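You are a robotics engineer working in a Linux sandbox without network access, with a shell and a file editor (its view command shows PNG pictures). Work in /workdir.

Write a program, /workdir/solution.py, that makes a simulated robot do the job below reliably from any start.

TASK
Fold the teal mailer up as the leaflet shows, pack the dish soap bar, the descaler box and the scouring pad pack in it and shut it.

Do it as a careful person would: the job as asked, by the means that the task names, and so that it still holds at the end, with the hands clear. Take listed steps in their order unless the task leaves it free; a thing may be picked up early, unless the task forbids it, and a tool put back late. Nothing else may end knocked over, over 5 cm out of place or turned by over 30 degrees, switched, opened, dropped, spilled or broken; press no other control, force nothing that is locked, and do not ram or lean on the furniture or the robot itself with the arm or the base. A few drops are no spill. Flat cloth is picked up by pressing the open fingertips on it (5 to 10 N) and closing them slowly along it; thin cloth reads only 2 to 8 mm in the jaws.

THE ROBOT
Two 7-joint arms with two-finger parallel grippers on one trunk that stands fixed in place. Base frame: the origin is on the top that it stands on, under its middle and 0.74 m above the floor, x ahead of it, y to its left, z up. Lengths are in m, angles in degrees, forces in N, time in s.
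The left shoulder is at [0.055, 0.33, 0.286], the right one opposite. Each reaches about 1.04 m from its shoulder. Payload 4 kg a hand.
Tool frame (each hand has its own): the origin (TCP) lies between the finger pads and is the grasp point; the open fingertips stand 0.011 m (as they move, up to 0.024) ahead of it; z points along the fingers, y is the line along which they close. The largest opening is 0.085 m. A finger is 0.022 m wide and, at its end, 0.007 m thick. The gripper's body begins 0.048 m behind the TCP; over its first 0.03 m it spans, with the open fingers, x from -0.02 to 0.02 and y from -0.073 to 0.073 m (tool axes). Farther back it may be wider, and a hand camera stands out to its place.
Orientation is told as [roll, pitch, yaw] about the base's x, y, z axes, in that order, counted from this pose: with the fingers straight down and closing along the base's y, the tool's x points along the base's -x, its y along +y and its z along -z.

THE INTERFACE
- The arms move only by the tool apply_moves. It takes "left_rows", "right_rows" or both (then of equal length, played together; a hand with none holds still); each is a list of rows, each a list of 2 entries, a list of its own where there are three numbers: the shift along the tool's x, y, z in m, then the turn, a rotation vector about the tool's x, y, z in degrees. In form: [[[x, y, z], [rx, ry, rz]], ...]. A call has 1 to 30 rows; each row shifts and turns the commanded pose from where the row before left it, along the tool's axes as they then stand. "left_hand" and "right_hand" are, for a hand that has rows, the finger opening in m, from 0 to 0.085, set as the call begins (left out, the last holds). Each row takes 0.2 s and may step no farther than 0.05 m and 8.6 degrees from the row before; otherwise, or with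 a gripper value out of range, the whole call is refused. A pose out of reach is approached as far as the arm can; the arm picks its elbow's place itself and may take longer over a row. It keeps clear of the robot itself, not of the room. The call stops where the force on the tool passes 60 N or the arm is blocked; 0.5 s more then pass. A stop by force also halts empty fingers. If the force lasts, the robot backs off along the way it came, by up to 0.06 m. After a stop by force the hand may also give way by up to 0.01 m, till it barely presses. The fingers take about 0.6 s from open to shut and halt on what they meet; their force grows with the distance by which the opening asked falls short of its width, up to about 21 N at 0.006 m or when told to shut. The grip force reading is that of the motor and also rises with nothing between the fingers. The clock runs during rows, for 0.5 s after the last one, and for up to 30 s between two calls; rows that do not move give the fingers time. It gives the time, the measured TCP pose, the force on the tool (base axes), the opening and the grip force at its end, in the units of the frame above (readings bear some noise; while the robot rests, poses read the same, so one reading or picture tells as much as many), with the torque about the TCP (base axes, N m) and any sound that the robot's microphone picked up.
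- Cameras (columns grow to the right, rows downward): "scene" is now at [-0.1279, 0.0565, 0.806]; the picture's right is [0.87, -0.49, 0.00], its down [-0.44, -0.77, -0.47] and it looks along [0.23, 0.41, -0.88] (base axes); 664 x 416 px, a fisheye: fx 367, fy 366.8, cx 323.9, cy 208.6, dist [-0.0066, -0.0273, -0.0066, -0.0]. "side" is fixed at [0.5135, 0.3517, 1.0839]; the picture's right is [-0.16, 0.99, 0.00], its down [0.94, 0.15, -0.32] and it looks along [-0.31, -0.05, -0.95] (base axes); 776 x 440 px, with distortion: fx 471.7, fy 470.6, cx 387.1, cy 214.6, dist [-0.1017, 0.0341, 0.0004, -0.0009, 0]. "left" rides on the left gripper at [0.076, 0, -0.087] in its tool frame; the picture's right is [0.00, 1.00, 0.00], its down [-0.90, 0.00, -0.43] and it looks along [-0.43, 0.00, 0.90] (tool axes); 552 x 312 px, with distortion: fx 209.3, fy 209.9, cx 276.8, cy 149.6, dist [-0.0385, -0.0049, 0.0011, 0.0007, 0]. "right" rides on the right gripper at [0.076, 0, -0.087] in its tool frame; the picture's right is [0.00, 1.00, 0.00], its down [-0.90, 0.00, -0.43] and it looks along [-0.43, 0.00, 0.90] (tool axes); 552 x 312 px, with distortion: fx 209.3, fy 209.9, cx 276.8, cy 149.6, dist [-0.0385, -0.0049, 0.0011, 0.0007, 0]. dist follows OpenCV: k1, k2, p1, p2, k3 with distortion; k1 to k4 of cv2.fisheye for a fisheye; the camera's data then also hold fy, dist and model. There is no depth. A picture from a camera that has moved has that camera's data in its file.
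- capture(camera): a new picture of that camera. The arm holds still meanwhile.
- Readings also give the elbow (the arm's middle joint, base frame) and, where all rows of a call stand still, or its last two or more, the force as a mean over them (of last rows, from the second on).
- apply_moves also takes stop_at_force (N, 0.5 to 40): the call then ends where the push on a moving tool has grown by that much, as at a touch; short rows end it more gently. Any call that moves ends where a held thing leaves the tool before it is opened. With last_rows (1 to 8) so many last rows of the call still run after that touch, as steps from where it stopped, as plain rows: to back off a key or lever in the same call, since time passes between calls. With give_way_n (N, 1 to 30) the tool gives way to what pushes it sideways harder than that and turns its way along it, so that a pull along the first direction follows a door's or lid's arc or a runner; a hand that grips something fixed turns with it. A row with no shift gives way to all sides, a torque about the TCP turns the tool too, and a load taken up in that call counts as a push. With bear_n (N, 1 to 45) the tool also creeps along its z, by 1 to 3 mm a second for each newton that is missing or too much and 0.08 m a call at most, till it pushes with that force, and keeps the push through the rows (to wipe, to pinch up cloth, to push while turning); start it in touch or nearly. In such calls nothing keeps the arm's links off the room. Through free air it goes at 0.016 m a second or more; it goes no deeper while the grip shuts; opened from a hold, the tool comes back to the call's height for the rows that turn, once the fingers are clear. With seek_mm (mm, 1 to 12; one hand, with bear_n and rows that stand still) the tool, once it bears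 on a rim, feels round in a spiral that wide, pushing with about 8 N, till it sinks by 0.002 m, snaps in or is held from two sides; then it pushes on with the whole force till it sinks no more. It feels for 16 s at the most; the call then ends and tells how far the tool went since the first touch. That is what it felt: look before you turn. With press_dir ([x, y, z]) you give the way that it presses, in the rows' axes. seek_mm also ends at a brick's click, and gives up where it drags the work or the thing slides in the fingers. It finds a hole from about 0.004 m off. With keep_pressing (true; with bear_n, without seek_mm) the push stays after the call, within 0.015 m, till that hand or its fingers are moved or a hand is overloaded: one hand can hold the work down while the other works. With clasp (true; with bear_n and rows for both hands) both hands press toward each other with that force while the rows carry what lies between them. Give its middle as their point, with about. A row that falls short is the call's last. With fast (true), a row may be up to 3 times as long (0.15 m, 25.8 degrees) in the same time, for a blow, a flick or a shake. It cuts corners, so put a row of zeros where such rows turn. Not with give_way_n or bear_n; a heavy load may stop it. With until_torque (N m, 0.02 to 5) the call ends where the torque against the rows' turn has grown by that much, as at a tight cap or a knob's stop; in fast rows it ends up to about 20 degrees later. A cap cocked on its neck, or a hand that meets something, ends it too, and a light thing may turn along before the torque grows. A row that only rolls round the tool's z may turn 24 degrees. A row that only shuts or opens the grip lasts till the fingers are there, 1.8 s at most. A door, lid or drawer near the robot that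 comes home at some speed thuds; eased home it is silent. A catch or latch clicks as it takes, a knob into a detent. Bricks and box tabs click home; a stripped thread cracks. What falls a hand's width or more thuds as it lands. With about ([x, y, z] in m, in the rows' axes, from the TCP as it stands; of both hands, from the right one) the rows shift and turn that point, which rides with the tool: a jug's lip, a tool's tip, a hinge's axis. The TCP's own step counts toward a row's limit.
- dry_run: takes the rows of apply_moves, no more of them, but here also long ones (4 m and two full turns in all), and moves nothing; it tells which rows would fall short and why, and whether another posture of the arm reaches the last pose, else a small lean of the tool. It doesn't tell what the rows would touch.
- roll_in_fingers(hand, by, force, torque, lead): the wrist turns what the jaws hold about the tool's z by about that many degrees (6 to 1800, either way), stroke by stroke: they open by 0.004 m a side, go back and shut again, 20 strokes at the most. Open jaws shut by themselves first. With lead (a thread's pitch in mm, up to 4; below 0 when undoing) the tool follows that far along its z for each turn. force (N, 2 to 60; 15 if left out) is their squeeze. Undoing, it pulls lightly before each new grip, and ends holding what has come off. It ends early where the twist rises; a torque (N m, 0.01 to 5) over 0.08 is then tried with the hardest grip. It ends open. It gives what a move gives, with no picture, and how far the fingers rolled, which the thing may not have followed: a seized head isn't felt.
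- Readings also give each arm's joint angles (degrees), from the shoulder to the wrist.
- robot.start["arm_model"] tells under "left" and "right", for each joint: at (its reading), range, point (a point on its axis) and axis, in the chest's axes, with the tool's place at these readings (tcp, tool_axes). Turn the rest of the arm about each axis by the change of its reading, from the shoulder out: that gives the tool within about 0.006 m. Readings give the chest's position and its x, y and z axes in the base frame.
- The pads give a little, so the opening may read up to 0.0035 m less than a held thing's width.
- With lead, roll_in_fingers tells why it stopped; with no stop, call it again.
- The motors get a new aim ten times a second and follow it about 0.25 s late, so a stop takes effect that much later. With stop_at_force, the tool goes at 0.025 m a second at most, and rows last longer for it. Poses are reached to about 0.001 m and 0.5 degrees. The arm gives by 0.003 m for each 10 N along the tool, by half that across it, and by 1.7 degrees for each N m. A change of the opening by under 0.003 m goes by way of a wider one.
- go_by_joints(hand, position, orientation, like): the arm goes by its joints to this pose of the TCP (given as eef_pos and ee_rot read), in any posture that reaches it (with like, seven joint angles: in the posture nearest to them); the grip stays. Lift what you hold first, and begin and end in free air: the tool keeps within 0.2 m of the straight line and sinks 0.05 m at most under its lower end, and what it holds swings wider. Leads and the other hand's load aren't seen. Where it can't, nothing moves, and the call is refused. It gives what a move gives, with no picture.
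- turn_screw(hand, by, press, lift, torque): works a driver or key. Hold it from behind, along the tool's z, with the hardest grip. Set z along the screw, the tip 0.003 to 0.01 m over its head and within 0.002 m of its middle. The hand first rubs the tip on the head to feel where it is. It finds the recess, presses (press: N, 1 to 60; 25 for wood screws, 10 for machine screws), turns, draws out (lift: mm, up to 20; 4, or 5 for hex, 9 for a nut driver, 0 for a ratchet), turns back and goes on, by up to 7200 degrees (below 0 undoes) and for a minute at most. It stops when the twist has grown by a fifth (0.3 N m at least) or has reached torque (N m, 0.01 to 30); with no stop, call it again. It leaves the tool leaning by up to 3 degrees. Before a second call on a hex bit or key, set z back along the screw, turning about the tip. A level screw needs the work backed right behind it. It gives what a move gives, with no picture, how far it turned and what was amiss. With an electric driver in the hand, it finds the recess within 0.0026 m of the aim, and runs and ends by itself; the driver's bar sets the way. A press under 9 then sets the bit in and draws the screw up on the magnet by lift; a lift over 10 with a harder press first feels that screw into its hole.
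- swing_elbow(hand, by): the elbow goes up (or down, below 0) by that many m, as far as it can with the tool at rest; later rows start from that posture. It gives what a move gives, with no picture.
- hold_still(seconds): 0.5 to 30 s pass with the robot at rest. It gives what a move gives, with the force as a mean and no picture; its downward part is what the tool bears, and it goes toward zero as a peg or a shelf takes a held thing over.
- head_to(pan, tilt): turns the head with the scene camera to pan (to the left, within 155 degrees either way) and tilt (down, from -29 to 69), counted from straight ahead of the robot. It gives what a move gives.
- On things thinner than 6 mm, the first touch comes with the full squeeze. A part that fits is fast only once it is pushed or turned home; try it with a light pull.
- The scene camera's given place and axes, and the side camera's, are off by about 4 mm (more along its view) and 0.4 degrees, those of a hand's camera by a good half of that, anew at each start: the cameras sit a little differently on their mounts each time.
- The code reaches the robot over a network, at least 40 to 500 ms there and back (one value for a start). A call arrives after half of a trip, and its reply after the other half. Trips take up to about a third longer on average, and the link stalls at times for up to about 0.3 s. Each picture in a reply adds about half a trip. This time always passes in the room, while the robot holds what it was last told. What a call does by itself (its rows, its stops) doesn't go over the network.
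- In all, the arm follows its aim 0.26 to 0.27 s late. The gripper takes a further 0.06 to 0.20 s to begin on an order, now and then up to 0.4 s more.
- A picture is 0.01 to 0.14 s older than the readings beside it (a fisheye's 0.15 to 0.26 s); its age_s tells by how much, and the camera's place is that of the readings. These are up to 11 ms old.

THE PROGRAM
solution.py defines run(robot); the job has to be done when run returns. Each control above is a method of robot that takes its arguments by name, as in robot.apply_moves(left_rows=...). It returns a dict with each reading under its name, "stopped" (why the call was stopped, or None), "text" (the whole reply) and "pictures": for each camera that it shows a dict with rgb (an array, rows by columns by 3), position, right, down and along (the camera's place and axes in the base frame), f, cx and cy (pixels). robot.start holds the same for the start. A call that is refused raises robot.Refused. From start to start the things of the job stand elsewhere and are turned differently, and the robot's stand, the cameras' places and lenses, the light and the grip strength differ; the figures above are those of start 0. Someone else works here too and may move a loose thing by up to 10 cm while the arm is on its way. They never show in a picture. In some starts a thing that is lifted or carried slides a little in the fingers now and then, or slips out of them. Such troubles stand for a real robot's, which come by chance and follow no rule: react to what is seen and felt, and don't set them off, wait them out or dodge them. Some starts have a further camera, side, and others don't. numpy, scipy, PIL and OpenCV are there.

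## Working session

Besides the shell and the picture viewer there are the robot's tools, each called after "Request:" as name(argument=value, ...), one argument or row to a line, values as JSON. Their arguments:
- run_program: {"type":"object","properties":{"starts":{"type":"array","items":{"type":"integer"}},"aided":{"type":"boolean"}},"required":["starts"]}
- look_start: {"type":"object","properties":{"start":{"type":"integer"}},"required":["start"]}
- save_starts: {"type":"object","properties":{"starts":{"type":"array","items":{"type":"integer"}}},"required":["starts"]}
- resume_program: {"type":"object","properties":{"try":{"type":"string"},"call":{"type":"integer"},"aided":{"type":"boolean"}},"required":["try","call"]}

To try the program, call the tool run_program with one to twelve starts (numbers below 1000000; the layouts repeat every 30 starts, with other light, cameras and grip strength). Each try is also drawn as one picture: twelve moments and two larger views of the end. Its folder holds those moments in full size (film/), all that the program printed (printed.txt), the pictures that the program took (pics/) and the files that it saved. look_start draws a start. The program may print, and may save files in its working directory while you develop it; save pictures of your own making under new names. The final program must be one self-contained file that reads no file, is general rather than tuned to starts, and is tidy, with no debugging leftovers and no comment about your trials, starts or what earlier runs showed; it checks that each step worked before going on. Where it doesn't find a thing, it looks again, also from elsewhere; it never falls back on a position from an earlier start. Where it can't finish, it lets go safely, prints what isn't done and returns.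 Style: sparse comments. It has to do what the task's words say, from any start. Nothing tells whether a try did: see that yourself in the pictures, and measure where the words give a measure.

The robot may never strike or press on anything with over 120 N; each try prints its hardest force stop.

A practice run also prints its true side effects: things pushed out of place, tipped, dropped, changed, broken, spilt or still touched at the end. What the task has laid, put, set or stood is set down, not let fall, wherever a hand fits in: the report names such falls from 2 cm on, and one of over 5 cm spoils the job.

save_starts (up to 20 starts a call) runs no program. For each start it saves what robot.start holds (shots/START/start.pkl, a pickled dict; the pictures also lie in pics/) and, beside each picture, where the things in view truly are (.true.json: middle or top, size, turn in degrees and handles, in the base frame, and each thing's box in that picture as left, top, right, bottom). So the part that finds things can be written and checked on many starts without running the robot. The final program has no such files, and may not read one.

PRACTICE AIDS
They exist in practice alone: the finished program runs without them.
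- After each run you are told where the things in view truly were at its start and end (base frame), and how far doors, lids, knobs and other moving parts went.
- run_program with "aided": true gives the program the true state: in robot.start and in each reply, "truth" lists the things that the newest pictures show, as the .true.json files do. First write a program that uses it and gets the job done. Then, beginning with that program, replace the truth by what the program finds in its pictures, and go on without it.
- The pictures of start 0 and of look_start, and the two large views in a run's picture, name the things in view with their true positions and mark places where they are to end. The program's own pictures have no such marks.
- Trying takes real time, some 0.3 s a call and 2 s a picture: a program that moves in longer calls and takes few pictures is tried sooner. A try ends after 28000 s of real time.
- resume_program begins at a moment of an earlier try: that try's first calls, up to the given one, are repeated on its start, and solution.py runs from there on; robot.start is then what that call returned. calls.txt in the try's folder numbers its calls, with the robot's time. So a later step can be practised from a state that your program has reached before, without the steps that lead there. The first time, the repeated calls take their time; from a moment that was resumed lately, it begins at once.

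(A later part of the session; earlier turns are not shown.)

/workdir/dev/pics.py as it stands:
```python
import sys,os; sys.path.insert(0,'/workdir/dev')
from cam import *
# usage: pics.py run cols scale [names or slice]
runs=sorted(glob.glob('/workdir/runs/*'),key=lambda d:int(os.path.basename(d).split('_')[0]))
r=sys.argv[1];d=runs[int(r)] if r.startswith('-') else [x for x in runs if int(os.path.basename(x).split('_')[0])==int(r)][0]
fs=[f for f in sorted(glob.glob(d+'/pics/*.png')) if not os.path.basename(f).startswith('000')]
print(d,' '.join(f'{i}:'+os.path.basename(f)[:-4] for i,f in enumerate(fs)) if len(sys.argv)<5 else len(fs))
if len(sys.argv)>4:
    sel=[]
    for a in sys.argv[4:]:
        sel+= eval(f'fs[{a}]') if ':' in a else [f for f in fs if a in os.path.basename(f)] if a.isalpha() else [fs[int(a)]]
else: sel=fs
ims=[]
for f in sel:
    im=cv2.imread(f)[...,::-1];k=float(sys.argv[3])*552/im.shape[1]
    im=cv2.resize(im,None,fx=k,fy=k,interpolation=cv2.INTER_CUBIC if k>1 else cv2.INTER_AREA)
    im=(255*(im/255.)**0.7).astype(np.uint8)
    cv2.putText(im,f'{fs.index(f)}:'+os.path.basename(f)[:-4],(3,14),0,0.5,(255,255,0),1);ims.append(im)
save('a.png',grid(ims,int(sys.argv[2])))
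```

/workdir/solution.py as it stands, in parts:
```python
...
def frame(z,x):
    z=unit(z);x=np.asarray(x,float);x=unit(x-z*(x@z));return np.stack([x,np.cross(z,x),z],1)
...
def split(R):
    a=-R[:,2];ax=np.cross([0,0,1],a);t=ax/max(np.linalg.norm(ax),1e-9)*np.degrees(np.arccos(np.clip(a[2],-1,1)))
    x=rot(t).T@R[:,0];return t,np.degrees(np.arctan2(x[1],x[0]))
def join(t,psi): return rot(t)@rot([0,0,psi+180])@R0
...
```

```bash
cd /workdir; dev/log; python3 dev/pics.py -1 2 1.1 -2 -1
```

```text
/workdir/runs/021_start20 163 455.4 s capture
go right err 0.098 ['right hand out of reach, approached as far as the arm can: row 2 (row 2: joint 4 at its end (1 is at the shoulder); short by 0.019 m and 0.0']
   >> right hand out of reach, approached as far as the arm can: row 2 (row 2: joint 4 at its end (1 is at the shoulder); short by 0.04 m and 0.0 degrees)
   >> right hand out of reach, approached as far as the arm can: row 1 (row 1: joint 4 at its end (1 is at the shoulder); short by 0.024 m and 0.0 degrees)
   >> right hand out of reach, approached as far as the arm can: row 10 (row 10: joint 4 at its end (1 is at the shoulder); short by 0.003 m and 0.0 degrees)
   >> right hand out of reach, approached as far as the arm can: row 1 (row 1: joint 4 at its end (1 is at the shoulder); short by 0.0 m and 0.0 degrees)
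held 413.7 FL [ 0.  -0.6 -0.1] FR [ 0.5 -0.1  0.3] M259,-117,-90 t0 l=18 lfe=-6 rfe=-6 tf=-14
0.017337799850330404
ear 50 420.3 FL [ 0.2 -1.3 -0.3] FR [-0.3 -0.1  0.5] M266,-142,-99 t0 bw=75 fw=85 lfe=-6 rfe=-6 tf=-14
ear 90 422.0 FL [-0.  -0.4 -0.7] FR [0.  0.5 0. ] M266,-142,-99 t0 bw=75 fw=85 l=18 lfe=-6 tf=-14
ear 120 423.4 FL [ 0.4 -0.8  0.6] FR [-0.9  0.4  0.1] M267,-152,-96 t0 bw=74 fw=75 l=18 lfe=-6 tf=-14
ear 150 424.9 FL [ 0.3 -0.2  0.1] FR [ 0.1 -0.3  0.3] M267,-152,-96 t0 bw=74 fw=75 l=18 lfe=-6 tf=-14
dwell 427.5 FL [ 0.  -0.   0.1] FR [ 0.  -0.1 -0.1] M267,-152,-96 t0 bw=74 fw=75 l=18 lfe=-6 tf=-14
go left err 0.01 []
rel 430.8 FL [ 0.1 -0.1  0.1] FR [-0.4 -0.5 -0.8] M267,-152,-96 t0 bw=74 l=18 lfe=-6 rfe=-6 tf=-14
0.06140687264294796
ear 50 439.2 FL [-1.   0.8 -0.7] FR [ 0.2 -0.   0.3] M267,-152,-96 t0 fw=74 l=18 lfe=-6 rfe=-6 tf=-14
ear 90 440.8 FL [0.5 0.4 0.1] FR [-0.4  0.2 -0.4] M268,-152,-96 t0 bw=74 fw=74 lfe=-5 rfe=-6 tf=-14
ear 120 442.2 FL [ 0.3 -0.3  0.3] FR [ 0.3 -0.9  0. ] M268,-152,-96 t0 bw=74 fw=74 l=18 lfe=-5 tf=-14
ear 150 443.6 FL [-0.1 -0.4 -0.1] FR [ 0.3 -0.3 -0.4] M268,-152,-96 t0 bw=74 fw=74 l=18 lfe=-5 tf=-14
dwell 446.4 FL [ 0.1 -0.1 -0.1] FR [-0.1  0.  -0.1] M268,-152,-96 t0 bw=74 fw=74 l=18 lfe=-5 tf=-14
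rel 449.2 FL [ 0.1 -0.  -0.8] FR [-1.   0.7  0.1] M268,-152,-96 t0 fw=74 l=18 lfe=-5 rfe=-6 tf=-14
   >> left hand out of reach, approached as far as the arm can: row 16 (row 16: joint 4 at its end (1 is at the shoulder); short by 0.003 m and 6.0 degrees)
   >> left hand out of reach, approached as far as the arm can: row 1 (row 1: joint 4 at its end (1 is at the shoulder); short by 0.003 m and 5.0 degrees)
   >> left hand out of reach, approached as far as the arm can: row 1 (row 1: joint 4 at its end (1 is at the shoulder); short by 0.014 m and 0.0 degrees)
/workdir/runs/021_start20 6
```

```bash
cd /workdir; mkdir -p src; cat > src/a_core.py <<'E'
"""Folds the teal mailer, packs the three goods into it and shuts it."""
import cv2
import numpy as np
from scipy.optimize import least_squares
from scipy.spatial import cKDTree
from scipy.spatial.transform import Rotation

HANDS = ("left", "right")
UP = np.array([0.0, 0.0, 1.0])
DOWNWARD = np.diag([-1.0, 1.0, -1.0])
TIP = 0.024


class Trouble(Exception):
    """A step could not be done."""


def sin(a):
    return np.sin(np.radians(a))


def cos(a):
    return np.cos(np.radians(a))


def wrap(a):
    return (a + 180) % 360 - 180


def heading(v):
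    return np.degrees(np.arctan2(v[..., 1], v[..., 0]))


def norm(v):
    return np.linalg.norm(v, axis=-1)


def unit(v):
    v = np.asarray(v, float)
    return v / np.maximum(norm(v), 1e-12)[..., None]


def rot(vector):
    return Rotation.from_rotvec(np.asarray(vector, float), degrees=True).as_matrix()


def turn_between(a, b):
    return Rotation.from_matrix(a.T @ b).as_rotvec(degrees=True)


def other(hand):
    return HANDS[hand == "left"]


def attitude(lean_x, lean_y, camera):
    """Tool axes of a hand whose wrist leans by these degrees and whose camera has this heading."""
    zero = np.zeros_like(camera)
    return (rot(np.stack([zero - lean_y, zero + lean_x, zero], -1))
            @ rot(np.stack([zero, zero, camera + 180], -1)) @ DOWNWARD)


def attitude_of(R):
    lean = unit(-R[:2, 2]) * np.degrees(np.arccos(np.clip(-R[2, 2], -1, 1)))
    return np.r_[lean, heading(rot([lean[1], -lean[0], 0]) @ R[:, 0])]


# ---------------------------------------------------------------- the mailer
# Flat blank in mm: u to the right, v towards the lid. name: parent, hinge point, hinge axis, outline.

def blank():
    def band(u, v0, v1):
        return [(-u, v0), (u, v0), (u, v1), (-u, v1)]

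    panels = {
        "base": (None, (0, 0), (1, 0), band(93.4, -52.5, 52.5)),
        "front": ("base", (0, -52.5), (-1, 0), band(90, -125, -52.5)),
        "back": ("base", (0, 52.5), (1, 0), band(90, 52.5, 125)),
        "lid": ("back", (0, 125), (1, 0), band(82, 125, 227)),
        "tuck": ("lid", (0, 227), (1, 0), band(80, 227, 292)),
    }
    ear = [(90, 56), (136.6, 56), (136.6, 107), (113, 121.5), (90, 121.5)]
    halves = {
        "front ear": ("front", 90, [(u, -v) for u, v in ear[::-1]]),
        "back ear": ("back", 90, ear),
        "wing": ("lid", 82, [(82, 128), (120, 143), (144, 172), (144, 198), (120, 218), (82, 225)]),
        "side": ("base", 93.4, [(93.4, -53.5), (166.3, -53.5), (166.3, 53.5), (93.4, 53.5)]),
        "top": ("side", 166.3, [(166.3, -53.5), (173.1, -53.5), (173.1, 53.5), (166.3, 53.5)]),
        "inner": ("top", 173.1, [(173.1, -49), (243, -46.5), (243, 46.5), (173.1, 49)]),
    }
    for s in (1, -1):
        for name, (parent, hinge, outline) in halves.items():
            panels[name, s] = ((parent, s) if parent in halves else parent, (s * hinge, 0), (0, -s),
                               [(s * u, v) for u, v in outline[::s]])
    return panels


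def scatter(outline, step=18):
    corners = np.array(outline, np.float32)
    rim = [a + (b - a) * t for a, b in zip(corners, np.roll(corners, -1, 0))
           for t in np.arange(0, 1, 1 / np.ceil(norm(b - a) / step))]
    (u0, v0), (u1, v1) = corners.min(0), corners.max(0)
    inside = [(u, v) for u in np.arange(u0, u1, step) for v in np.arange(v0, v1, step)
              if cv2.pointPolygonTest(corners, (float(u), float(v)), True) > step / 3]
    return np.array(rim + inside)


PANELS = blank()
SPOTS = {name: scatter(panel[3]) for name, panel in PANELS.items()}


class Mailer:
    """Where the mailer lies and how far each crease is bent."""

    def __init__(self, x, y, yaw, folds=None):
        self.place = np.array([x, y, yaw], float)
        self.folds = dict.fromkeys(PANELS, 0.0) | (folds or {})
        self.axes = rot([0, 0, yaw])

    def bent(self, folds):
        return Mailer(*self.place, self.folds | folds)

    def moved(self, place):
        return Mailer(*place, self.folds)

    def at(self, u, v, z):
        return np.r_[self.place[:2], 0] + self.axes @ [u, v, z] / 1000

    def local(self, point):
        return (point - self.at(0, 0, 0)) @ self.axes * 1000

    def pose(self, point, lean=(0, 0), camera=0, by=(0, 0, TIP)):
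        """The hand pose that puts the tool's point `by` on a point of the mailer's frame."""
        R = self.axes @ attitude(*lean, float(camera))
        return self.at(*point) - R @ by, R

    def frames(self):
        frames = {None: (self.axes, self.at(0, 0, 1.5))}
        for name, (parent, hinge, axis, _) in PANELS.items():
            R, origin = frames[parent]
            bend, hinge = rot(np.r_[axis, 0] * self.folds[name]), np.r_[hinge, 0] / 1000
            frames[name] = R @ bend, origin + R @ (hinge - bend @ hinge)
        return frames

    def cloud(self, names=PANELS, above=0.008):
        frames = self.frames()
        points = np.vstack([frames[n][1] + SPOTS[n] / 1000 @ frames[n][0][:, :2].T for n in names])
        return points[points[:, 2] > above]


# ---------------------------------------------------------------- the robot's shape, as spheres

SHOULDER = {"left": np.array([0.055, 0.33, 0.286]), "right": np.array([0.055, -0.33, 0.286])}
UPPER_ARM, FOREARM = 0.421, 0.314
HAND = np.array([[0, 0, 0.014, 0.011], [0, 0, -0.008, 0.014], [0, 0.015, -0.035, 0.02], [0, -0.015, -0.035, 0.02],
                 [0, 0.045, -0.07, 0.026], [0, -0.045, -0.07, 0.026], [0, 0, -0.085, 0.04], [0.078, 0, -0.1, 0.034],
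                 [0.05, 0, -0.18, 0.04]] + [[0, 0, -z, 0.047] for z in (0.12, 0.17, 0.22, 0.27, 0.31)])
RADII = np.r_[HAND[:, 3], [0.05] * 9]
MAST = np.array([[0, 0, z, 0.05] for z in (0, 0.04, 0.08)] + [[0, 0, 0.82, 0.13]]
                + [[-0.02, 0, z, 0.04] for z in np.arange(0.12, 0.75, 0.05)])
STAND = {h: np.array([[*SHOULDER[h][:2], z, 0.048] for z in np.arange(0, 0.3, 0.045)]) for h in HANDS}


def clearance(centres, spheres):
    """For each pose, the gap between the arm's spheres and other spheres."""
    flat = centres.reshape(-1, 3)
    square = (flat ** 2).sum(1)[:, None] - 2 * flat @ spheres[:, :3].T + (spheres[:, :3] ** 2).sum(1)
    gaps = (np.sqrt(np.maximum(square, 0)) - spheres[:, 3]).min(1).reshape(centres.shape[:2])
    return (gaps - RADII[:centres.shape[1]]).min(1)


def clearance_to_points(centres, points, first=0):
    if not len(points):
        return np.ones(len(centres))
    return (cKDTree(points).query(centres[:, first:])[0] - RADII[first:]).min(1)


def arm_shape(hand, poses):
    """Sphere centres of the arm in each pose, and how much room (m) it has to its limits there."""
    p, R = (np.array(part) for part in zip(*poses))
    grip = p[:, None] + np.einsum("nij,kj->nki", R, HAND[:, :3])
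    wrist, shoulder = grip[:, -1], SHOULDER[hand]
    reach, along = norm(wrist - shoulder), unit(wrist - shoulder)
    a = np.clip((reach ** 2 + UPPER_ARM ** 2 - FOREARM ** 2) / (2 * reach), -0.42, 0.42)[:, None]
    elbow = shoulder + a * along + np.sqrt(UPPER_ARM ** 2 - a ** 2) * unit(UP - along * along[:, 2:])
    bend = np.degrees(np.arccos(np.clip((unit(wrist - elbow) * R[:, :, 2]).sum(1), -1, 1)))
    links = ([wrist + (elbow - wrist) * t for t in (0.2, 0.4, 0.6, 0.8, 1)]
             + [elbow + (shoulder - elbow) * t for t in (0.15, 0.3, 0.45, 0.6)])
    centres = np.concatenate([grip, np.stack(links, 1)], 1)
    room = np.min([reach - 0.25, 0.725 - reach, (115 - bend) * 0.003, clearance(grip, STAND[hand]),
                   clearance(centres, np.vstack([MAST, STAND[other(hand)]])),
                   (grip[:, 4:, 2] - HAND[4:, 3]).min(1) + 0.01], 0)
    return centres, room


def arm_spheres(hand, poses):
    centres = arm_shape(hand, poses)[0]
    return np.c_[centres.reshape(-1, 3), np.tile(RADII, len(centres))]


def between(a, b, step, angle):
    turn = turn_between(a[1], b[1])
    n = int(np.ceil(max(norm(b[0] - a[0]) / step, norm(turn) / angle, 1)))
    return [(a[0] + (b[0] - a[0]) * t, a[1] @ rot(turn * t)) for t in np.arange(1, n + 1) / n]


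def flight(hand, stations):
    """Poses through these stations; the wrist rolls the way that keeps it off its end stop."""
    states = []
    for p, R in stations:
        *lean, camera = attitude_of(R)
        outward = heading(p - 0.31 * R[:, 2] - SHOULDER[hand])
        states.append(np.r_[p, lean, outward + wrap(camera - outward)])
    path = []
    for a, b in zip(states, states[1:]):
        d = b - a
        n = int(np.ceil(max(norm(d[:3]) / 0.035, (norm(d[3:5]) + abs(d[5])) / 8, 1)))
        path += [a + d * t for t in np.arange(1, n + 1) / n]
    path = np.array(path)
    return list(zip(path[:, :3], attitude(*path[:, 3:].T)))


class Arms:
    """Moves the two arms by absolute poses."""

    def __init__(self, robot):
        self.robot, self.reading = robot, robot.start
        self.aim = {h: self.pose(h) for h in HANDS}

    def pose(self, hand):
        R = Rotation.from_euler("xyz", self.reading[hand + "_ee_rot"], degrees=True).as_matrix()
        return np.array(self.reading[hand + "_eef_pos"]), R @ DOWNWARD

    def force(self, hand):
        return np.array(self.reading.get(hand + "_mean force", self.reading[hand + "_wrist_force"]))

    def opening(self, hand):
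        return self.reading[hand + "_gripper_width"]

    def play(self, paths, grips=None, **options):
        """Plays one pose a row for each hand given. Tells whether it ran to the end."""
        count = max(map(len, paths.values()))
        rows = {}
        for hand, path in paths.items():
            path = [self.aim[hand]] + list(path) + [path[-1]] * (count - len(path))
            rows[hand] = [[(a[1].T @ (b[0] - a[0])).tolist(), turn_between(a[1], b[1]).tolist()]
                          for a, b in zip(path, path[1:])]
            self.aim[hand] = path[-1]
        grips = {hand + "_hand": float(g) for hand, g in (grips or {}).items() if g is not None}
        for i in range(0, count, 30):
            self.reading = self.robot.apply_moves(
                **{hand + "_rows": r[i:i + 30] for hand, r in rows.items()}, **grips, **options)
            grips = {}
            if self.reading["stopped"]:
                break
        stopped = self.reading["stopped"]
        for hand in paths:
            if stopped or "bear_n" in options:
                self.aim[hand] = self.pose(hand)
            elif norm(self.pose(hand)[0] - self.aim[hand][0]) > 0.015:
                self.aim[hand] = self.pose(hand)
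                raise Trouble(f"the {hand} arm fell short of its aim")
        if stopped and ("limit" in stopped or "blocked" in stopped):
            raise Trouble(stopped)
        return not stopped

    def follow(self, hand, stations, step=0.012, angle=6, grip=None, **options):
        stations = [self.aim[hand]] + list(stations)
        path = [pose for a, b in zip(stations, stations[1:]) for pose in between(a, b, step, angle)]
        return self.play({hand: path}, {hand: grip}, **options)

    def shift(self, hand, by, step=0.012, **options):
        p, R = self.aim[hand]
        return self.follow(hand, [(p + by, R)], step, **options)

    def wait(self, hand, rows=4, grip=None, **options):
        return self.play({hand: [self.aim[hand]] * rows}, {hand: grip}, **options)

    def feel(self, hand, by, force=3, step=0.001):
        """Tells whether the hand touched something on this way."""
        return not self.shift(hand, by, step, stop_at_force=force)

    def travel(self, hand, goal, points, grip=None):
        """Goes to a pose round the other arm, the mast and these points."""
        start = self.aim[hand]
        neighbour = arm_spheres(other(hand), [self.aim[other(hand)]])
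        rng = np.random.default_rng(0)

        def gaps(poses):
            centres, room = arm_shape(hand, poses)
            return np.stack([room + 0.008, clearance(centres, neighbour), clearance_to_points(centres, points),
                             centres[:, 0, 2] - 0.03], 1)

        def away(pose, far):
            back = unit(UP * rng.random() - pose[1][:, 2] * rng.random() + rng.normal(0, far, 3))
            return pose[0] + back * rng.uniform(0.03, 0.1 + far), pose[1]

        ends = np.minimum(gaps([start, goal]) - 0.003, 0.02)
        best = None
        for attempt in range(300):
            far = min(attempt / 300, 0.25)
            stations = [start, away(start, far), away(goal, far), goal] if attempt else [start, goal]
            if attempt > 8 and rng.random() < 0.75:
                halfway = flight(hand, [start, goal])
                p, R = halfway[int(len(halfway) * rng.random())]
                p = np.r_[p[:2] + rng.normal([0.04, 0], 0.04 + far / 3), rng.uniform(0.12, 0.36)]
                stations.insert(2, (p, attitude(*(attitude_of(R) * [rng.random(), rng.random(), 1]))))
            path = flight(hand, stations)
            p = np.array([pose[0] for pose in path])
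            wanted = np.minimum(np.minimum(ends[0] + 0.15 * norm(p - start[0])[:, None],
                                           ends[1] + 0.15 * norm(p - goal[0])[:, None]), 0.02)
            lack = max((wanted - gaps(path)).max(), 0)
            cost = len(path) + 5000 * lack
            if best is None or cost < best[0]:
                best = cost, lack, path
            if best[1] < 0.002 and (attempt == 0 or attempt > 12):
                break
        _, lack, path = best
        if lack > 0.022:
            raise Trouble(f"no free way for the {hand} arm")
        last = ([start] + path)[-2]
        landing = [(goal[0] + (last[0] - goal[0]) * t, goal[1]) for t in (0.4, 0.12, 0)]
        if not self.play({hand: path[:-1] + landing}, {hand: grip}):
            raise Trouble(self.reading["stopped"])
E
cat > dev/aid.py <<'E'


import builtins, time
def print(*a):
    with open('log.txt','a') as f: builtins.print(*a,file=f)
NAMES={'front wall':'front','back wall':'back','lid':'lid','tuck flap':'tuck'}
for s_,w_ in((1,'right'),(-1,'left')):
    for a_,b_ in(('front ear',)*2,('back ear',)*2,('lid wing','wing'),('outer wall','side'),('wall top','top'),('inner wall','inner')): NAMES[w_+' '+a_]=(b_,s_)
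short=lambda n:n[:2] if isinstance(n,str) else ''.join(w[0] for w in n[0].split())+'+-'[n[1]<0]
class Spy:
    def __init__(s,r):
        s._r=r;s.start=r.start;s.Refused=r.Refused;s.T={};s.fresh=set();s.note(r.start);s.n=0
    def note(s,o):
        t=o.get('truth') or [];t=t['things'] if isinstance(t,dict) else t
        s.fresh={x['name'] for x in t};s.T.update({x['name']:x for x in t})
    def __getattr__(s,k):
        def f(**kw):
            o=getattr(s._r,k)(**kw);s.note(o);s.n+=1
            for l in o['text'].split('\n'):
                if k!='capture' and not l.startswith(('left_','right_','time_s','chest','head','stops so far','left joints','right joints')) and 'as at a touch' not in l and not('stop_at_force' in kw and l.startswith('stopped')):print('   >>',l[:150])
            return o
        return f
    def mailer(s):
        m=s.T['teal mailer'];return Mailer(*m['centre'][:2],m['yaw'],{n:s.T['teal mailer '+k]['now'] for k,n in NAMES.items() if 'teal mailer '+k in s.T})
def show(A,tag,*cams):
    r=A.robot;fresh=set(r.fresh)
    for c in cams: r.capture(camera=c);fresh|=r.fresh
    if 'teal mailer' not in r.T: return print(tag,A.reading['time_s'])
    m=r.mailer();t=r.T['teal mailer'];f=lambda h:','.join(f'{x:.1f}' for x in m.axes.T@A.force(h))
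    now={short(n):round(m.folds[n]) for k,n in NAMES.items() if 'teal mailer '+k in fresh}
    ch=' '.join(f'{k}={v}' for k,v in now.items() if abs(v-show.old.get(k,0))>1 or (cams and abs(v)>2))
    show.old.update({k:v for k,v in now.items() if abs(v-show.old.get(k,0))>1})
    print(tag,f"#{r.n} t{A.reading['time_s']:.0f} L{f('left')} R{f('right')} M{m.place[0]*1e3:.0f},{m.place[1]*1e3:.0f},{m.place[2]:.0f}"+(f" tilt{t['tilt']}" if t['tilt'] else ''),ch)
    return m
show.old={}
def holder(A,h,points,spheres,cloud):
    c=[(P,l,az,psi) for P in points for l,az in [(0,0)]+[(l,az) for l in (15,30,45) for az in range(0,360,30)] for psi in range(0,360,45)]
    P,l,az,psi=(np.array(x,float) for x in zip(*c));R=attitude(l*cos(az),l*sin(az),psi);poses=list(zip(P-R[:,:,2]*TIP,R))
    C,room=arm_shape(h,poses)
    sc=np.min([room,clearance(C,spheres),clearance_to_points(C,cloud)+0.01,room*0+0.035],0)-l*0.0003
    i=sc.argmax();print('holder',h,round(sc[i],3),np.round(P[i],3),l[i],az[i],psi[i]);return poses[i]
def hold(A,h,pose,m,n=30):
    A.travel(h,(pose[0]+UP*0.008,pose[1]),m.cloud(),0);A.wait(h,10,bear_n=n,keep_pressing=True,press_dir=list(pose[1].T@-UP))
E
cat > dev/mk <<'E'
#!/bin/bash
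cd /workdir; cat src/a_core.py dev/aid.py dev/$1.py > solution.py
E
cat > dev/e10.py <<'E'
def earpose(m,su,sv,be,r=33,z=32):
    n=np.array([sin(be),-cos(be)]);q=r*np.array([cos(be),sin(be)])+n*(1.5+11*abs(n[0])+8*abs(n[1]));wall=m.folds['back' if sv>0 else 'front']
    du,dv=(np.interp(be,[40,110],[40,5]),np.interp(be,[40,110],[0,-22])) if sv>0 else (5,0)
    return m.pose((su*(90+q[0]),sv*(52.5+z*cos(wall)/sin(wall)-q[1]),z),(su*du,dv),90-90*su)
def ear(A,h,m,su,sv,top=150):
    E=lambda *a:earpose(m,su,sv,*a)
    A.travel(h,E(-35,45),m.cloud(),0)
    for a0,a1 in((-30,50),(50,90),(90,120),(120,top)):
        A.follow(h,[E(a) for a in range(a0,a1+1,10)],0.02,8);show(A,f'ear {a1}')
    A.wait(h,10);show(A,'dwell');A.follow(h,[E(a) for a in range(top,70,-15)],0.02,8);A.shift(h,UP*0.05);return show(A,'rel','side',h)
def run(robot):
    A=Arms(Spy(robot));m=show(A,'start','side','scene')
    A.travel('left',m.pose((-200,30,100),(0,0),180),m.cloud())
    S=arm_spheres('left',[earpose(m,-1,sv,a) for sv in(1,-1) for a in range(-30,151,30)])
    hold(A,'right',holder(A,'right',[m.at(u,v,3) for u in(30,60) for v in(-15,15)],S,m.cloud()),m);m=show(A,'held','side')
    m=ear(A,'left',m,-1,1);m=ear(A,'left',m,-1,-1)
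    A.travel('left',m.pose((-160,0,120),(0,0),180),m.cloud());show(A,'end','scene','left')
E
dev/mk e10
```

```text
(no output)
```

Request:
resume_program(
  try="020_start20",
  call=126,
  aided=true,
)

```text
start 20: the program crashed; ended at 413 s after 9 calls; force stops 1, the hardest at 60 N; side effects: sink parcel is still touched; sink parcel left back ear is still touched; picture: runs/022_start20/film.png
truly, at the start (base frame, m): teal mailer middle [0.253, -0.019, 0.002], turned 93.0 degrees; dish soap bar middle [0.254, 0.475, 0.009], turned 57.0 degrees; teal mailer inside top [0.249, -0.02, 0.003], turned 93.0 degrees; descaler box middle [-0.003, 0.202, 0.008], turned 38.0 degrees; scouring pad pack middle [0.221, 0.384, 0.008], turned -179.0 degrees; teal mailer front wall middle [0.342, -0.015, 0.002], turned to -0.0 degrees (shut 90.0, open 0.0); teal mailer right front ear middle [0.335, 0.098, 0.002], turned to -0.0 degrees (shut 90.0, open 0.0); teal mailer left front ear middle [0.346, -0.128, 0.002], turned to -0.0 degrees (shut 90.0, open 0.0); teal mailer right outer wall middle [0.247, 0.11, 0.002], turned to -0.0 degrees (shut 90.0, open 0.0); teal mailer right wall top middle [0.245, 0.15, 0.002], turned to 0.0 degrees (shut 90.0, open 0.0); teal mailer left outer wall middle [0.26, -0.149, 0.002], turned to -0.0 degrees (shut 90.0, open 0.0); teal mailer back wall middle [0.164, -0.024, 0.002], turned to -0.0 degrees (shut 90.0, open 0.0); teal mailer right inner wall middle [0.243, 0.189, 0.002], turned to 0.0 degrees (shut 90.0, open 0.0); teal mailer right back ear middle [0.16, 0.089, 0.002], turned to 0.0 degrees (shut 90.0, open 0.0); teal mailer left wall top middle [0.262, -0.189, 0.002], turned to 0.0 degrees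 (shut 90.0, open 0.0); teal mailer left back ear middle [0.171, -0.137, 0.002], turned to 0.0 degrees (shut 90.0, open 0.0)
truly, at the end (base frame, m): teal mailer middle [0.255, -0.127, 0.002], turned -89.0 degrees; dish soap bar middle [0.254, 0.475, 0.009], turned 57.0 degrees; descaler box middle [-0.003, 0.202, 0.008], turned 38.0 degrees; scouring pad pack middle [0.221, 0.384, 0.008], turned -179.0 degrees; teal mailer left back ear middle [0.301, -0.016, 0.039], turned to 34.3 degrees (shut 90.0, open 0.0); teal mailer front wall middle [0.2, -0.128, 0.038], turned to 84.6 degrees (shut 90.0, open 0.0); teal mailer left outer wall middle [0.253, 0.003, 0.002], turned to 0.0 degrees (shut 90.0, open 0.0); teal mailer left wall top middle [0.252, 0.043, 0.002], turned to 0.3 degrees (shut 90.0, open 0.0); teal mailer back wall middle [0.316, -0.125, 0.037], turned to 76.7 degrees (shut 90.0, open 0.0); teal mailer left inner wall middle [0.251, 0.082, 0.002], turned to -0.0 degrees (shut 90.0, open 0.0); teal mailer left lid wing middle [0.309, -0.019, 0.122], turned to 25.5 degrees (shut 90.0, open 0.0); teal mailer right front ear middle [0.2, -0.241, 0.036], turned to -5.5 degrees (shut 90.0, open 0.0); teal mailer left front ear middle [0.195, -0.015, 0.036], turned to -5.5 degrees (shut 90.0, open 0.0); teal mailer right outer wall middle [0.258, -0.257, 0.002], turned to 0.0 degrees (shut 90.0, open 0.0); teal mailer right back ear middle [0.319, -0.239, 0.036], turned to -1.2 degrees (shut 90.0, open 0.0); teal mailer lid middle [0.322, -0.125, 0.124], turned to 15.8 degrees (shut 90.0, open 0.0)
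truly, parts that move: teal mailer front wall turns from 90 (shut) to 0 (open) degrees: -0 at the start, -0 to 85.5 on the way, 84.6 at the end; teal mailer right front ear turns from 90 (shut) to 0 (open) degrees: -0 at the start, -5.5 to -0 on the way, -5.5 at the end; teal mailer left front ear turns from 90 (shut) to 0 (open) degrees: -0 at the start, -5.5 to -0 on the way, -5.5 at the end; teal mailer right outer wall turns from 90 (shut) to 0 (open) degrees: -0 at the start, -0 to -0 on the way, 0 at the end; teal mailer right wall top turns from 90 (shut) to 0 (open) degrees: 0 at the start, 0 to 0 on the way, 0 at the end; teal mailer left outer wall turns from 90 (shut) to 0 (open) degrees: -0 at the start, -0.2 to -0 on the way, 0 at the end; teal mailer back wall turns from 90 (shut) to 0 (open) degrees: -0 at the start, -0 to 88.8 on the way, 76.7 at the end; teal mailer right inner wall turns from 90 (shut) to 0 (open) degrees: 0 at the start, 0 to 0 on the way, 0 at the end
Traceback (most recent call last):
  File "solution.py", line 382, in run
    m=ear(A,'left',m,-1,1);m=ear(A,'left',m,-1,-1)
  File "solution.py", line 375, in ear
    A.follow(h,[E(a) for a in range(a0,a1+1,10)],0.02,8);show(A,f'ear {a1}')
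    ~~~~~~~~^^^^^^^^^^^^^^^^^^^^^^^^^^^^^^^^^^^^^^^^^^^^
  File "solution.py", line 269, in follow
    return self.play({hand: path}, {hand: grip}, **options)
           ~~~~~~~~~^^^^^^^^^^^^^^^^^^^^^^^^^^^^^^^^^^^^^^^
  File "solution.py", line 263, in play
    raise Trouble(stopped)
<run_path>.Trouble: stopped in row 4 (right hand): the force on the tool passed its limit at 60 N (the readings are from after the stop); the commanded pose is now the measured one
```

```bash
cd /workdir; dev/log; python3 dev/pics.py -1 2 1.1 -2 -1
```

```text
/workdir/runs/022_start20 135 413.4 s apply_moves
start #2 t396 L0.1,-1.4,29.7 R0.8,-0.1,0.9 M259,-118,-91 fr=86 ba=78 li=18 tu=-14 fe-=-6 t-=2
holder right 0.01 [ 0.243 -0.148  0.003] 0.0 0.0 225.0
held #6 t405 L-0.1,-0.2,0.1 R0.7,-0.6,24.8 M259,-116,-90 fr=85 ba=77 li=18 fe+=-6 t-=0
ear 50 #8 t412 L-6.4,2.5,-3.4 R0.9,-0.8,27.9 M259,-116,-90 ba=89 be-=32 w-=3
   >> stopped in row 4 (right hand): the force on the tool passed its limit at 60 N (the readings are from after the stop); the commanded pose is now the me
/workdir/runs/022_start20 4
```

```bash
cd /workdir; ls runs/022_start20/film | tail -4; python3 - <<'E'
import cv2,glob
f=sorted(glob.glob('runs/022_start20/film/*.png'))
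a=cv2.imread(f[-1]);print(f[-1],a.shape)
im=cv2.imread('runs/022_start20/film.png')
cv2.imwrite('v/a.png',cv2.resize(a,None,fx=1.5,fy=1.5,interpolation=cv2.INTER_CUBIC))
E
```

```text
08_396s.png
09_413s.png
10_413s.png
11_413s.png
runs/022_start20/film/11_413s.png (400, 640, 3)
```

View /workdir/v/a.png

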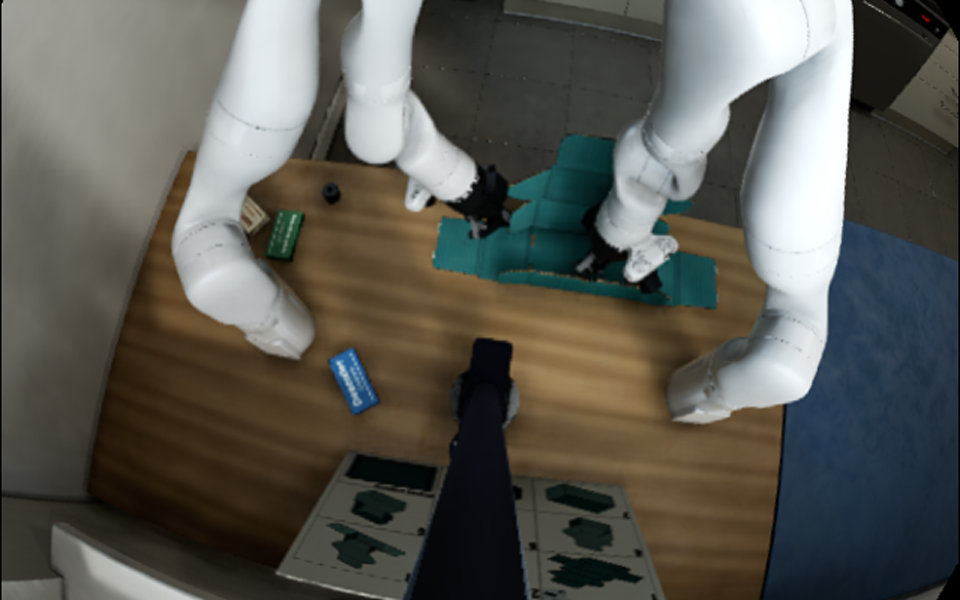

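```bash
cd /workdir; python3 - <<'E'
s=open('src/a_core.py').read()
s=s.replace('''    def frames(self):''','''    def poke(self, point, normal, lean, camera):
        """The pose in which the shut fingertips touch a face with this outward normal."""
        p, R = self.pose(point, lean, camera)
        normal = self.axes @ normal
        return p + normal * (np.abs(normal @ R[:, :2]) @ [0.011, 0.0065]), R

    def frames(self):''')
open('src/a_core.py','w').write(s)
s=open('dev/e10.py').read()
a=s.index("def ear(A")
s='''def earpose(m,su,sv,be,r=35,z=22):
    wall=m.folds['back' if sv>0 else 'front'];wall=np.interp(be,[0,40,90,150],[wall,86,86,70])
    n=np.array([su*sin(be),sv*cos(be),0]);l=np.interp(be,[70,130],[45,20]) if sv>0 else 15
    return m.poke(np.array([su*(90+r*cos(be)),sv*(52.5+z*cos(wall)/sin(wall)-r*sin(be)),z])+1.5*n,n,l*n[:2],90-(70 if sv>0 else 90)*su)
'''+s[a:]
s=s.replace("    hold(A,'right'","    for sv in (1,-1):print(np.round(arm_shape('left',[earpose(m,-1,sv,a) for a in range(-30,151,30)])[1],3))\n    hold(A,'right'")
open('dev/e10.py','w').write(s)
E
dev/mk e10
```

```text
(no output)
```

Request:
resume_program(
  try="020_start20",
  call=126,
  aided=true,
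)

```text
start 20: the program crashed; ended at 418 s after 11 calls; force stops 0; side effects: sink parcel is still touched; sink parcel left dust is still touched; sink parcel left front ear is still touched; sink parcel flap is still touched; sink parcel left back ear is still touched; picture: runs/023_start20/film.png
truly, at the start (base frame, m): teal mailer middle [0.253, -0.019, 0.002], turned 93.0 degrees; dish soap bar middle [0.254, 0.475, 0.009], turned 57.0 degrees; teal mailer inside top [0.249, -0.02, 0.003], turned 93.0 degrees; descaler box middle [-0.003, 0.202, 0.008], turned 38.0 degrees; scouring pad pack middle [0.221, 0.384, 0.008], turned -179.0 degrees; teal mailer front wall middle [0.342, -0.015, 0.002], turned to -0.0 degrees (shut 90.0, open 0.0); teal mailer right front ear middle [0.335, 0.098, 0.002], turned to -0.0 degrees (shut 90.0, open 0.0); teal mailer left front ear middle [0.346, -0.128, 0.002], turned to -0.0 degrees (shut 90.0, open 0.0); teal mailer right outer wall middle [0.247, 0.11, 0.002], turned to -0.0 degrees (shut 90.0, open 0.0); teal mailer right wall top middle [0.245, 0.15, 0.002], turned to 0.0 degrees (shut 90.0, open 0.0); teal mailer left outer wall middle [0.26, -0.149, 0.002], turned to -0.0 degrees (shut 90.0, open 0.0); teal mailer back wall middle [0.164, -0.024, 0.002], turned to -0.0 degrees (shut 90.0, open 0.0); teal mailer right inner wall middle [0.243, 0.189, 0.002], turned to 0.0 degrees (shut 90.0, open 0.0); teal mailer right back ear middle [0.16, 0.089, 0.002], turned to 0.0 degrees (shut 90.0, open 0.0); teal mailer left wall top middle [0.262, -0.189, 0.002], turned to 0.0 degrees (shut 90.0, open 0.0); teal mailer left back ear middle [0.171, -0.137, 0.002], turned to 0.0 degrees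 (shut 90.0, open 0.0)
truly, at the end (base frame, m): teal mailer middle [0.27, -0.127, 0.002], turned -100.0 degrees; dish soap bar middle [0.254, 0.475, 0.009], turned 57.0 degrees; teal mailer inside top [0.274, -0.128, 0.003], turned -100.0 degrees; descaler box middle [-0.003, 0.202, 0.008], turned 38.0 degrees; scouring pad pack middle [0.221, 0.384, 0.008], turned -179.0 degrees; teal mailer left back ear middle [0.314, -0.053, 0.037], turned to 110.9 degrees (shut 90.0, open 0.0); teal mailer left outer wall middle [0.293, 0.0, 0.002], turned to -0.5 degrees (shut 90.0, open 0.0); teal mailer front wall middle [0.207, -0.116, 0.036], turned to 71.8 degrees (shut 90.0, open 0.0); teal mailer left front ear middle [0.226, -0.004, 0.035], turned to -6.0 degrees (shut 90.0, open 0.0); teal mailer back wall middle [0.32, -0.137, 0.039], turned to 91.6 degrees (shut 90.0, open 0.0); teal mailer left wall top middle [0.301, 0.04, 0.002], turned to 0.3 degrees (shut 90.0, open 0.0); teal mailer left lid wing middle [0.295, -0.065, 0.116], turned to 125.0 degrees (shut 90.0, open 0.0); teal mailer right front ear middle [0.185, -0.227, 0.034], turned to -5.5 degrees (shut 90.0, open 0.0); teal mailer right outer wall middle [0.246, -0.255, 0.002], turned to 0.7 degrees (shut 90.0, open 0.0); teal mailer right back ear middle [0.3, -0.248, 0.036], turned to -1.2 degrees (shut 90.0, open 0.0); teal mailer lid middle [0.304, -0.134, 0.123], turned to 16.5 degrees (shut 90.0, open 0.0)
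truly, parts that move: teal mailer front wall turns from 90 (shut) to 0 (open) degrees: -0 at the start, -0 to 85.5 on the way, 71.8 at the end; teal mailer right front ear turns from 90 (shut) to 0 (open) degrees: -0 at the start, -5.5 to -0 on the way, -5.5 at the end; teal mailer left front ear turns from 90 (shut) to 0 (open) degrees: -0 at the start, -6 to -0 on the way, -6 at the end; teal mailer right outer wall turns from 90 (shut) to 0 (open) degrees: -0 at the start, -0 to 0.7 on the way, 0.7 at the end; teal mailer right wall top turns from 90 (shut) to 0 (open) degrees: 0 at the start, 0 to 0.5 on the way, 0.5 at the end; teal mailer left outer wall turns from 90 (shut) to 0 (open) degrees: -0 at the start, -0.5 to -0 on the way, -0.5 at the end; teal mailer back wall turns from 90 (shut) to 0 (open) degrees: -0 at the start, -0 to 91.6 on the way, 91.6 at the end; teal mailer right inner wall turns from 90 (shut) to 0 (open) degrees: 0 at the start, 0 to 0 on the way, 0 at the end
Traceback (most recent call last):
  File "solution.py", line 389, in run
    m=ear(A,'left',m,-1,1);m=ear(A,'left',m,-1,-1)
  File "solution.py", line 381, in ear
    A.follow(h,[E(a) for a in range(a0,a1+1,10)],0.02,8);show(A,f'ear {a1}')
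    ~~~~~~~~^^^^^^^^^^^^^^^^^^^^^^^^^^^^^^^^^^^^^^^^^^^^
  File "solution.py", line 275, in follow
    return self.play({hand: path}, {hand: grip}, **options)
           ~~~~~~~~~^^^^^^^^^^^^^^^^^^^^^^^^^^^^^^^^^^^^^^^
  File "solution.py", line 267, in play
    raise Trouble(f"the {hand} arm fell short of its aim")
<run_path>.Trouble: the left arm fell short of its aim
```

```bash
cd /workdir; dev/log; python3 dev/pics.py -1 2 1.1 -2 -1
```

```text
/workdir/runs/023_start20 137 417.7 s apply_moves
start #2 t396 L0.1,-1.4,29.7 R0.8,-0.1,0.9 M259,-118,-91 fr=86 ba=78 li=18 tu=-14 fe-=-6 t-=2
[0.035 0.043 0.043 0.031 0.022 0.046 0.079]
[0.027 0.043 0.045 0.041 0.076 0.091 0.087]
holder right 0.01 [ 0.243 -0.148  0.003] 0.0 0.0 225.0
held #6 t405 L-0.1,-0.2,0.1 R0.3,-1.4,24.4 M259,-116,-90 fr=85 ba=77 li=18 fe+=-6 t-=0
ear 50 #8 t413 L0.4,3.2,2.0 R0.8,-1.8,31.3 M259,-116,-90 ba=84 be-=43
ear 90 #9 t415 L-2.2,0.3,-0.6 R0.3,-1.8,31.9 M259,-116,-90 ba=86 be-=81 w-=45
ear 120 #10 t416 L-2.6,0.0,-1.5 R0.5,-1.6,32.2 M259,-116,-90 be-=113 w-=100
/workdir/runs/023_start20 4
```

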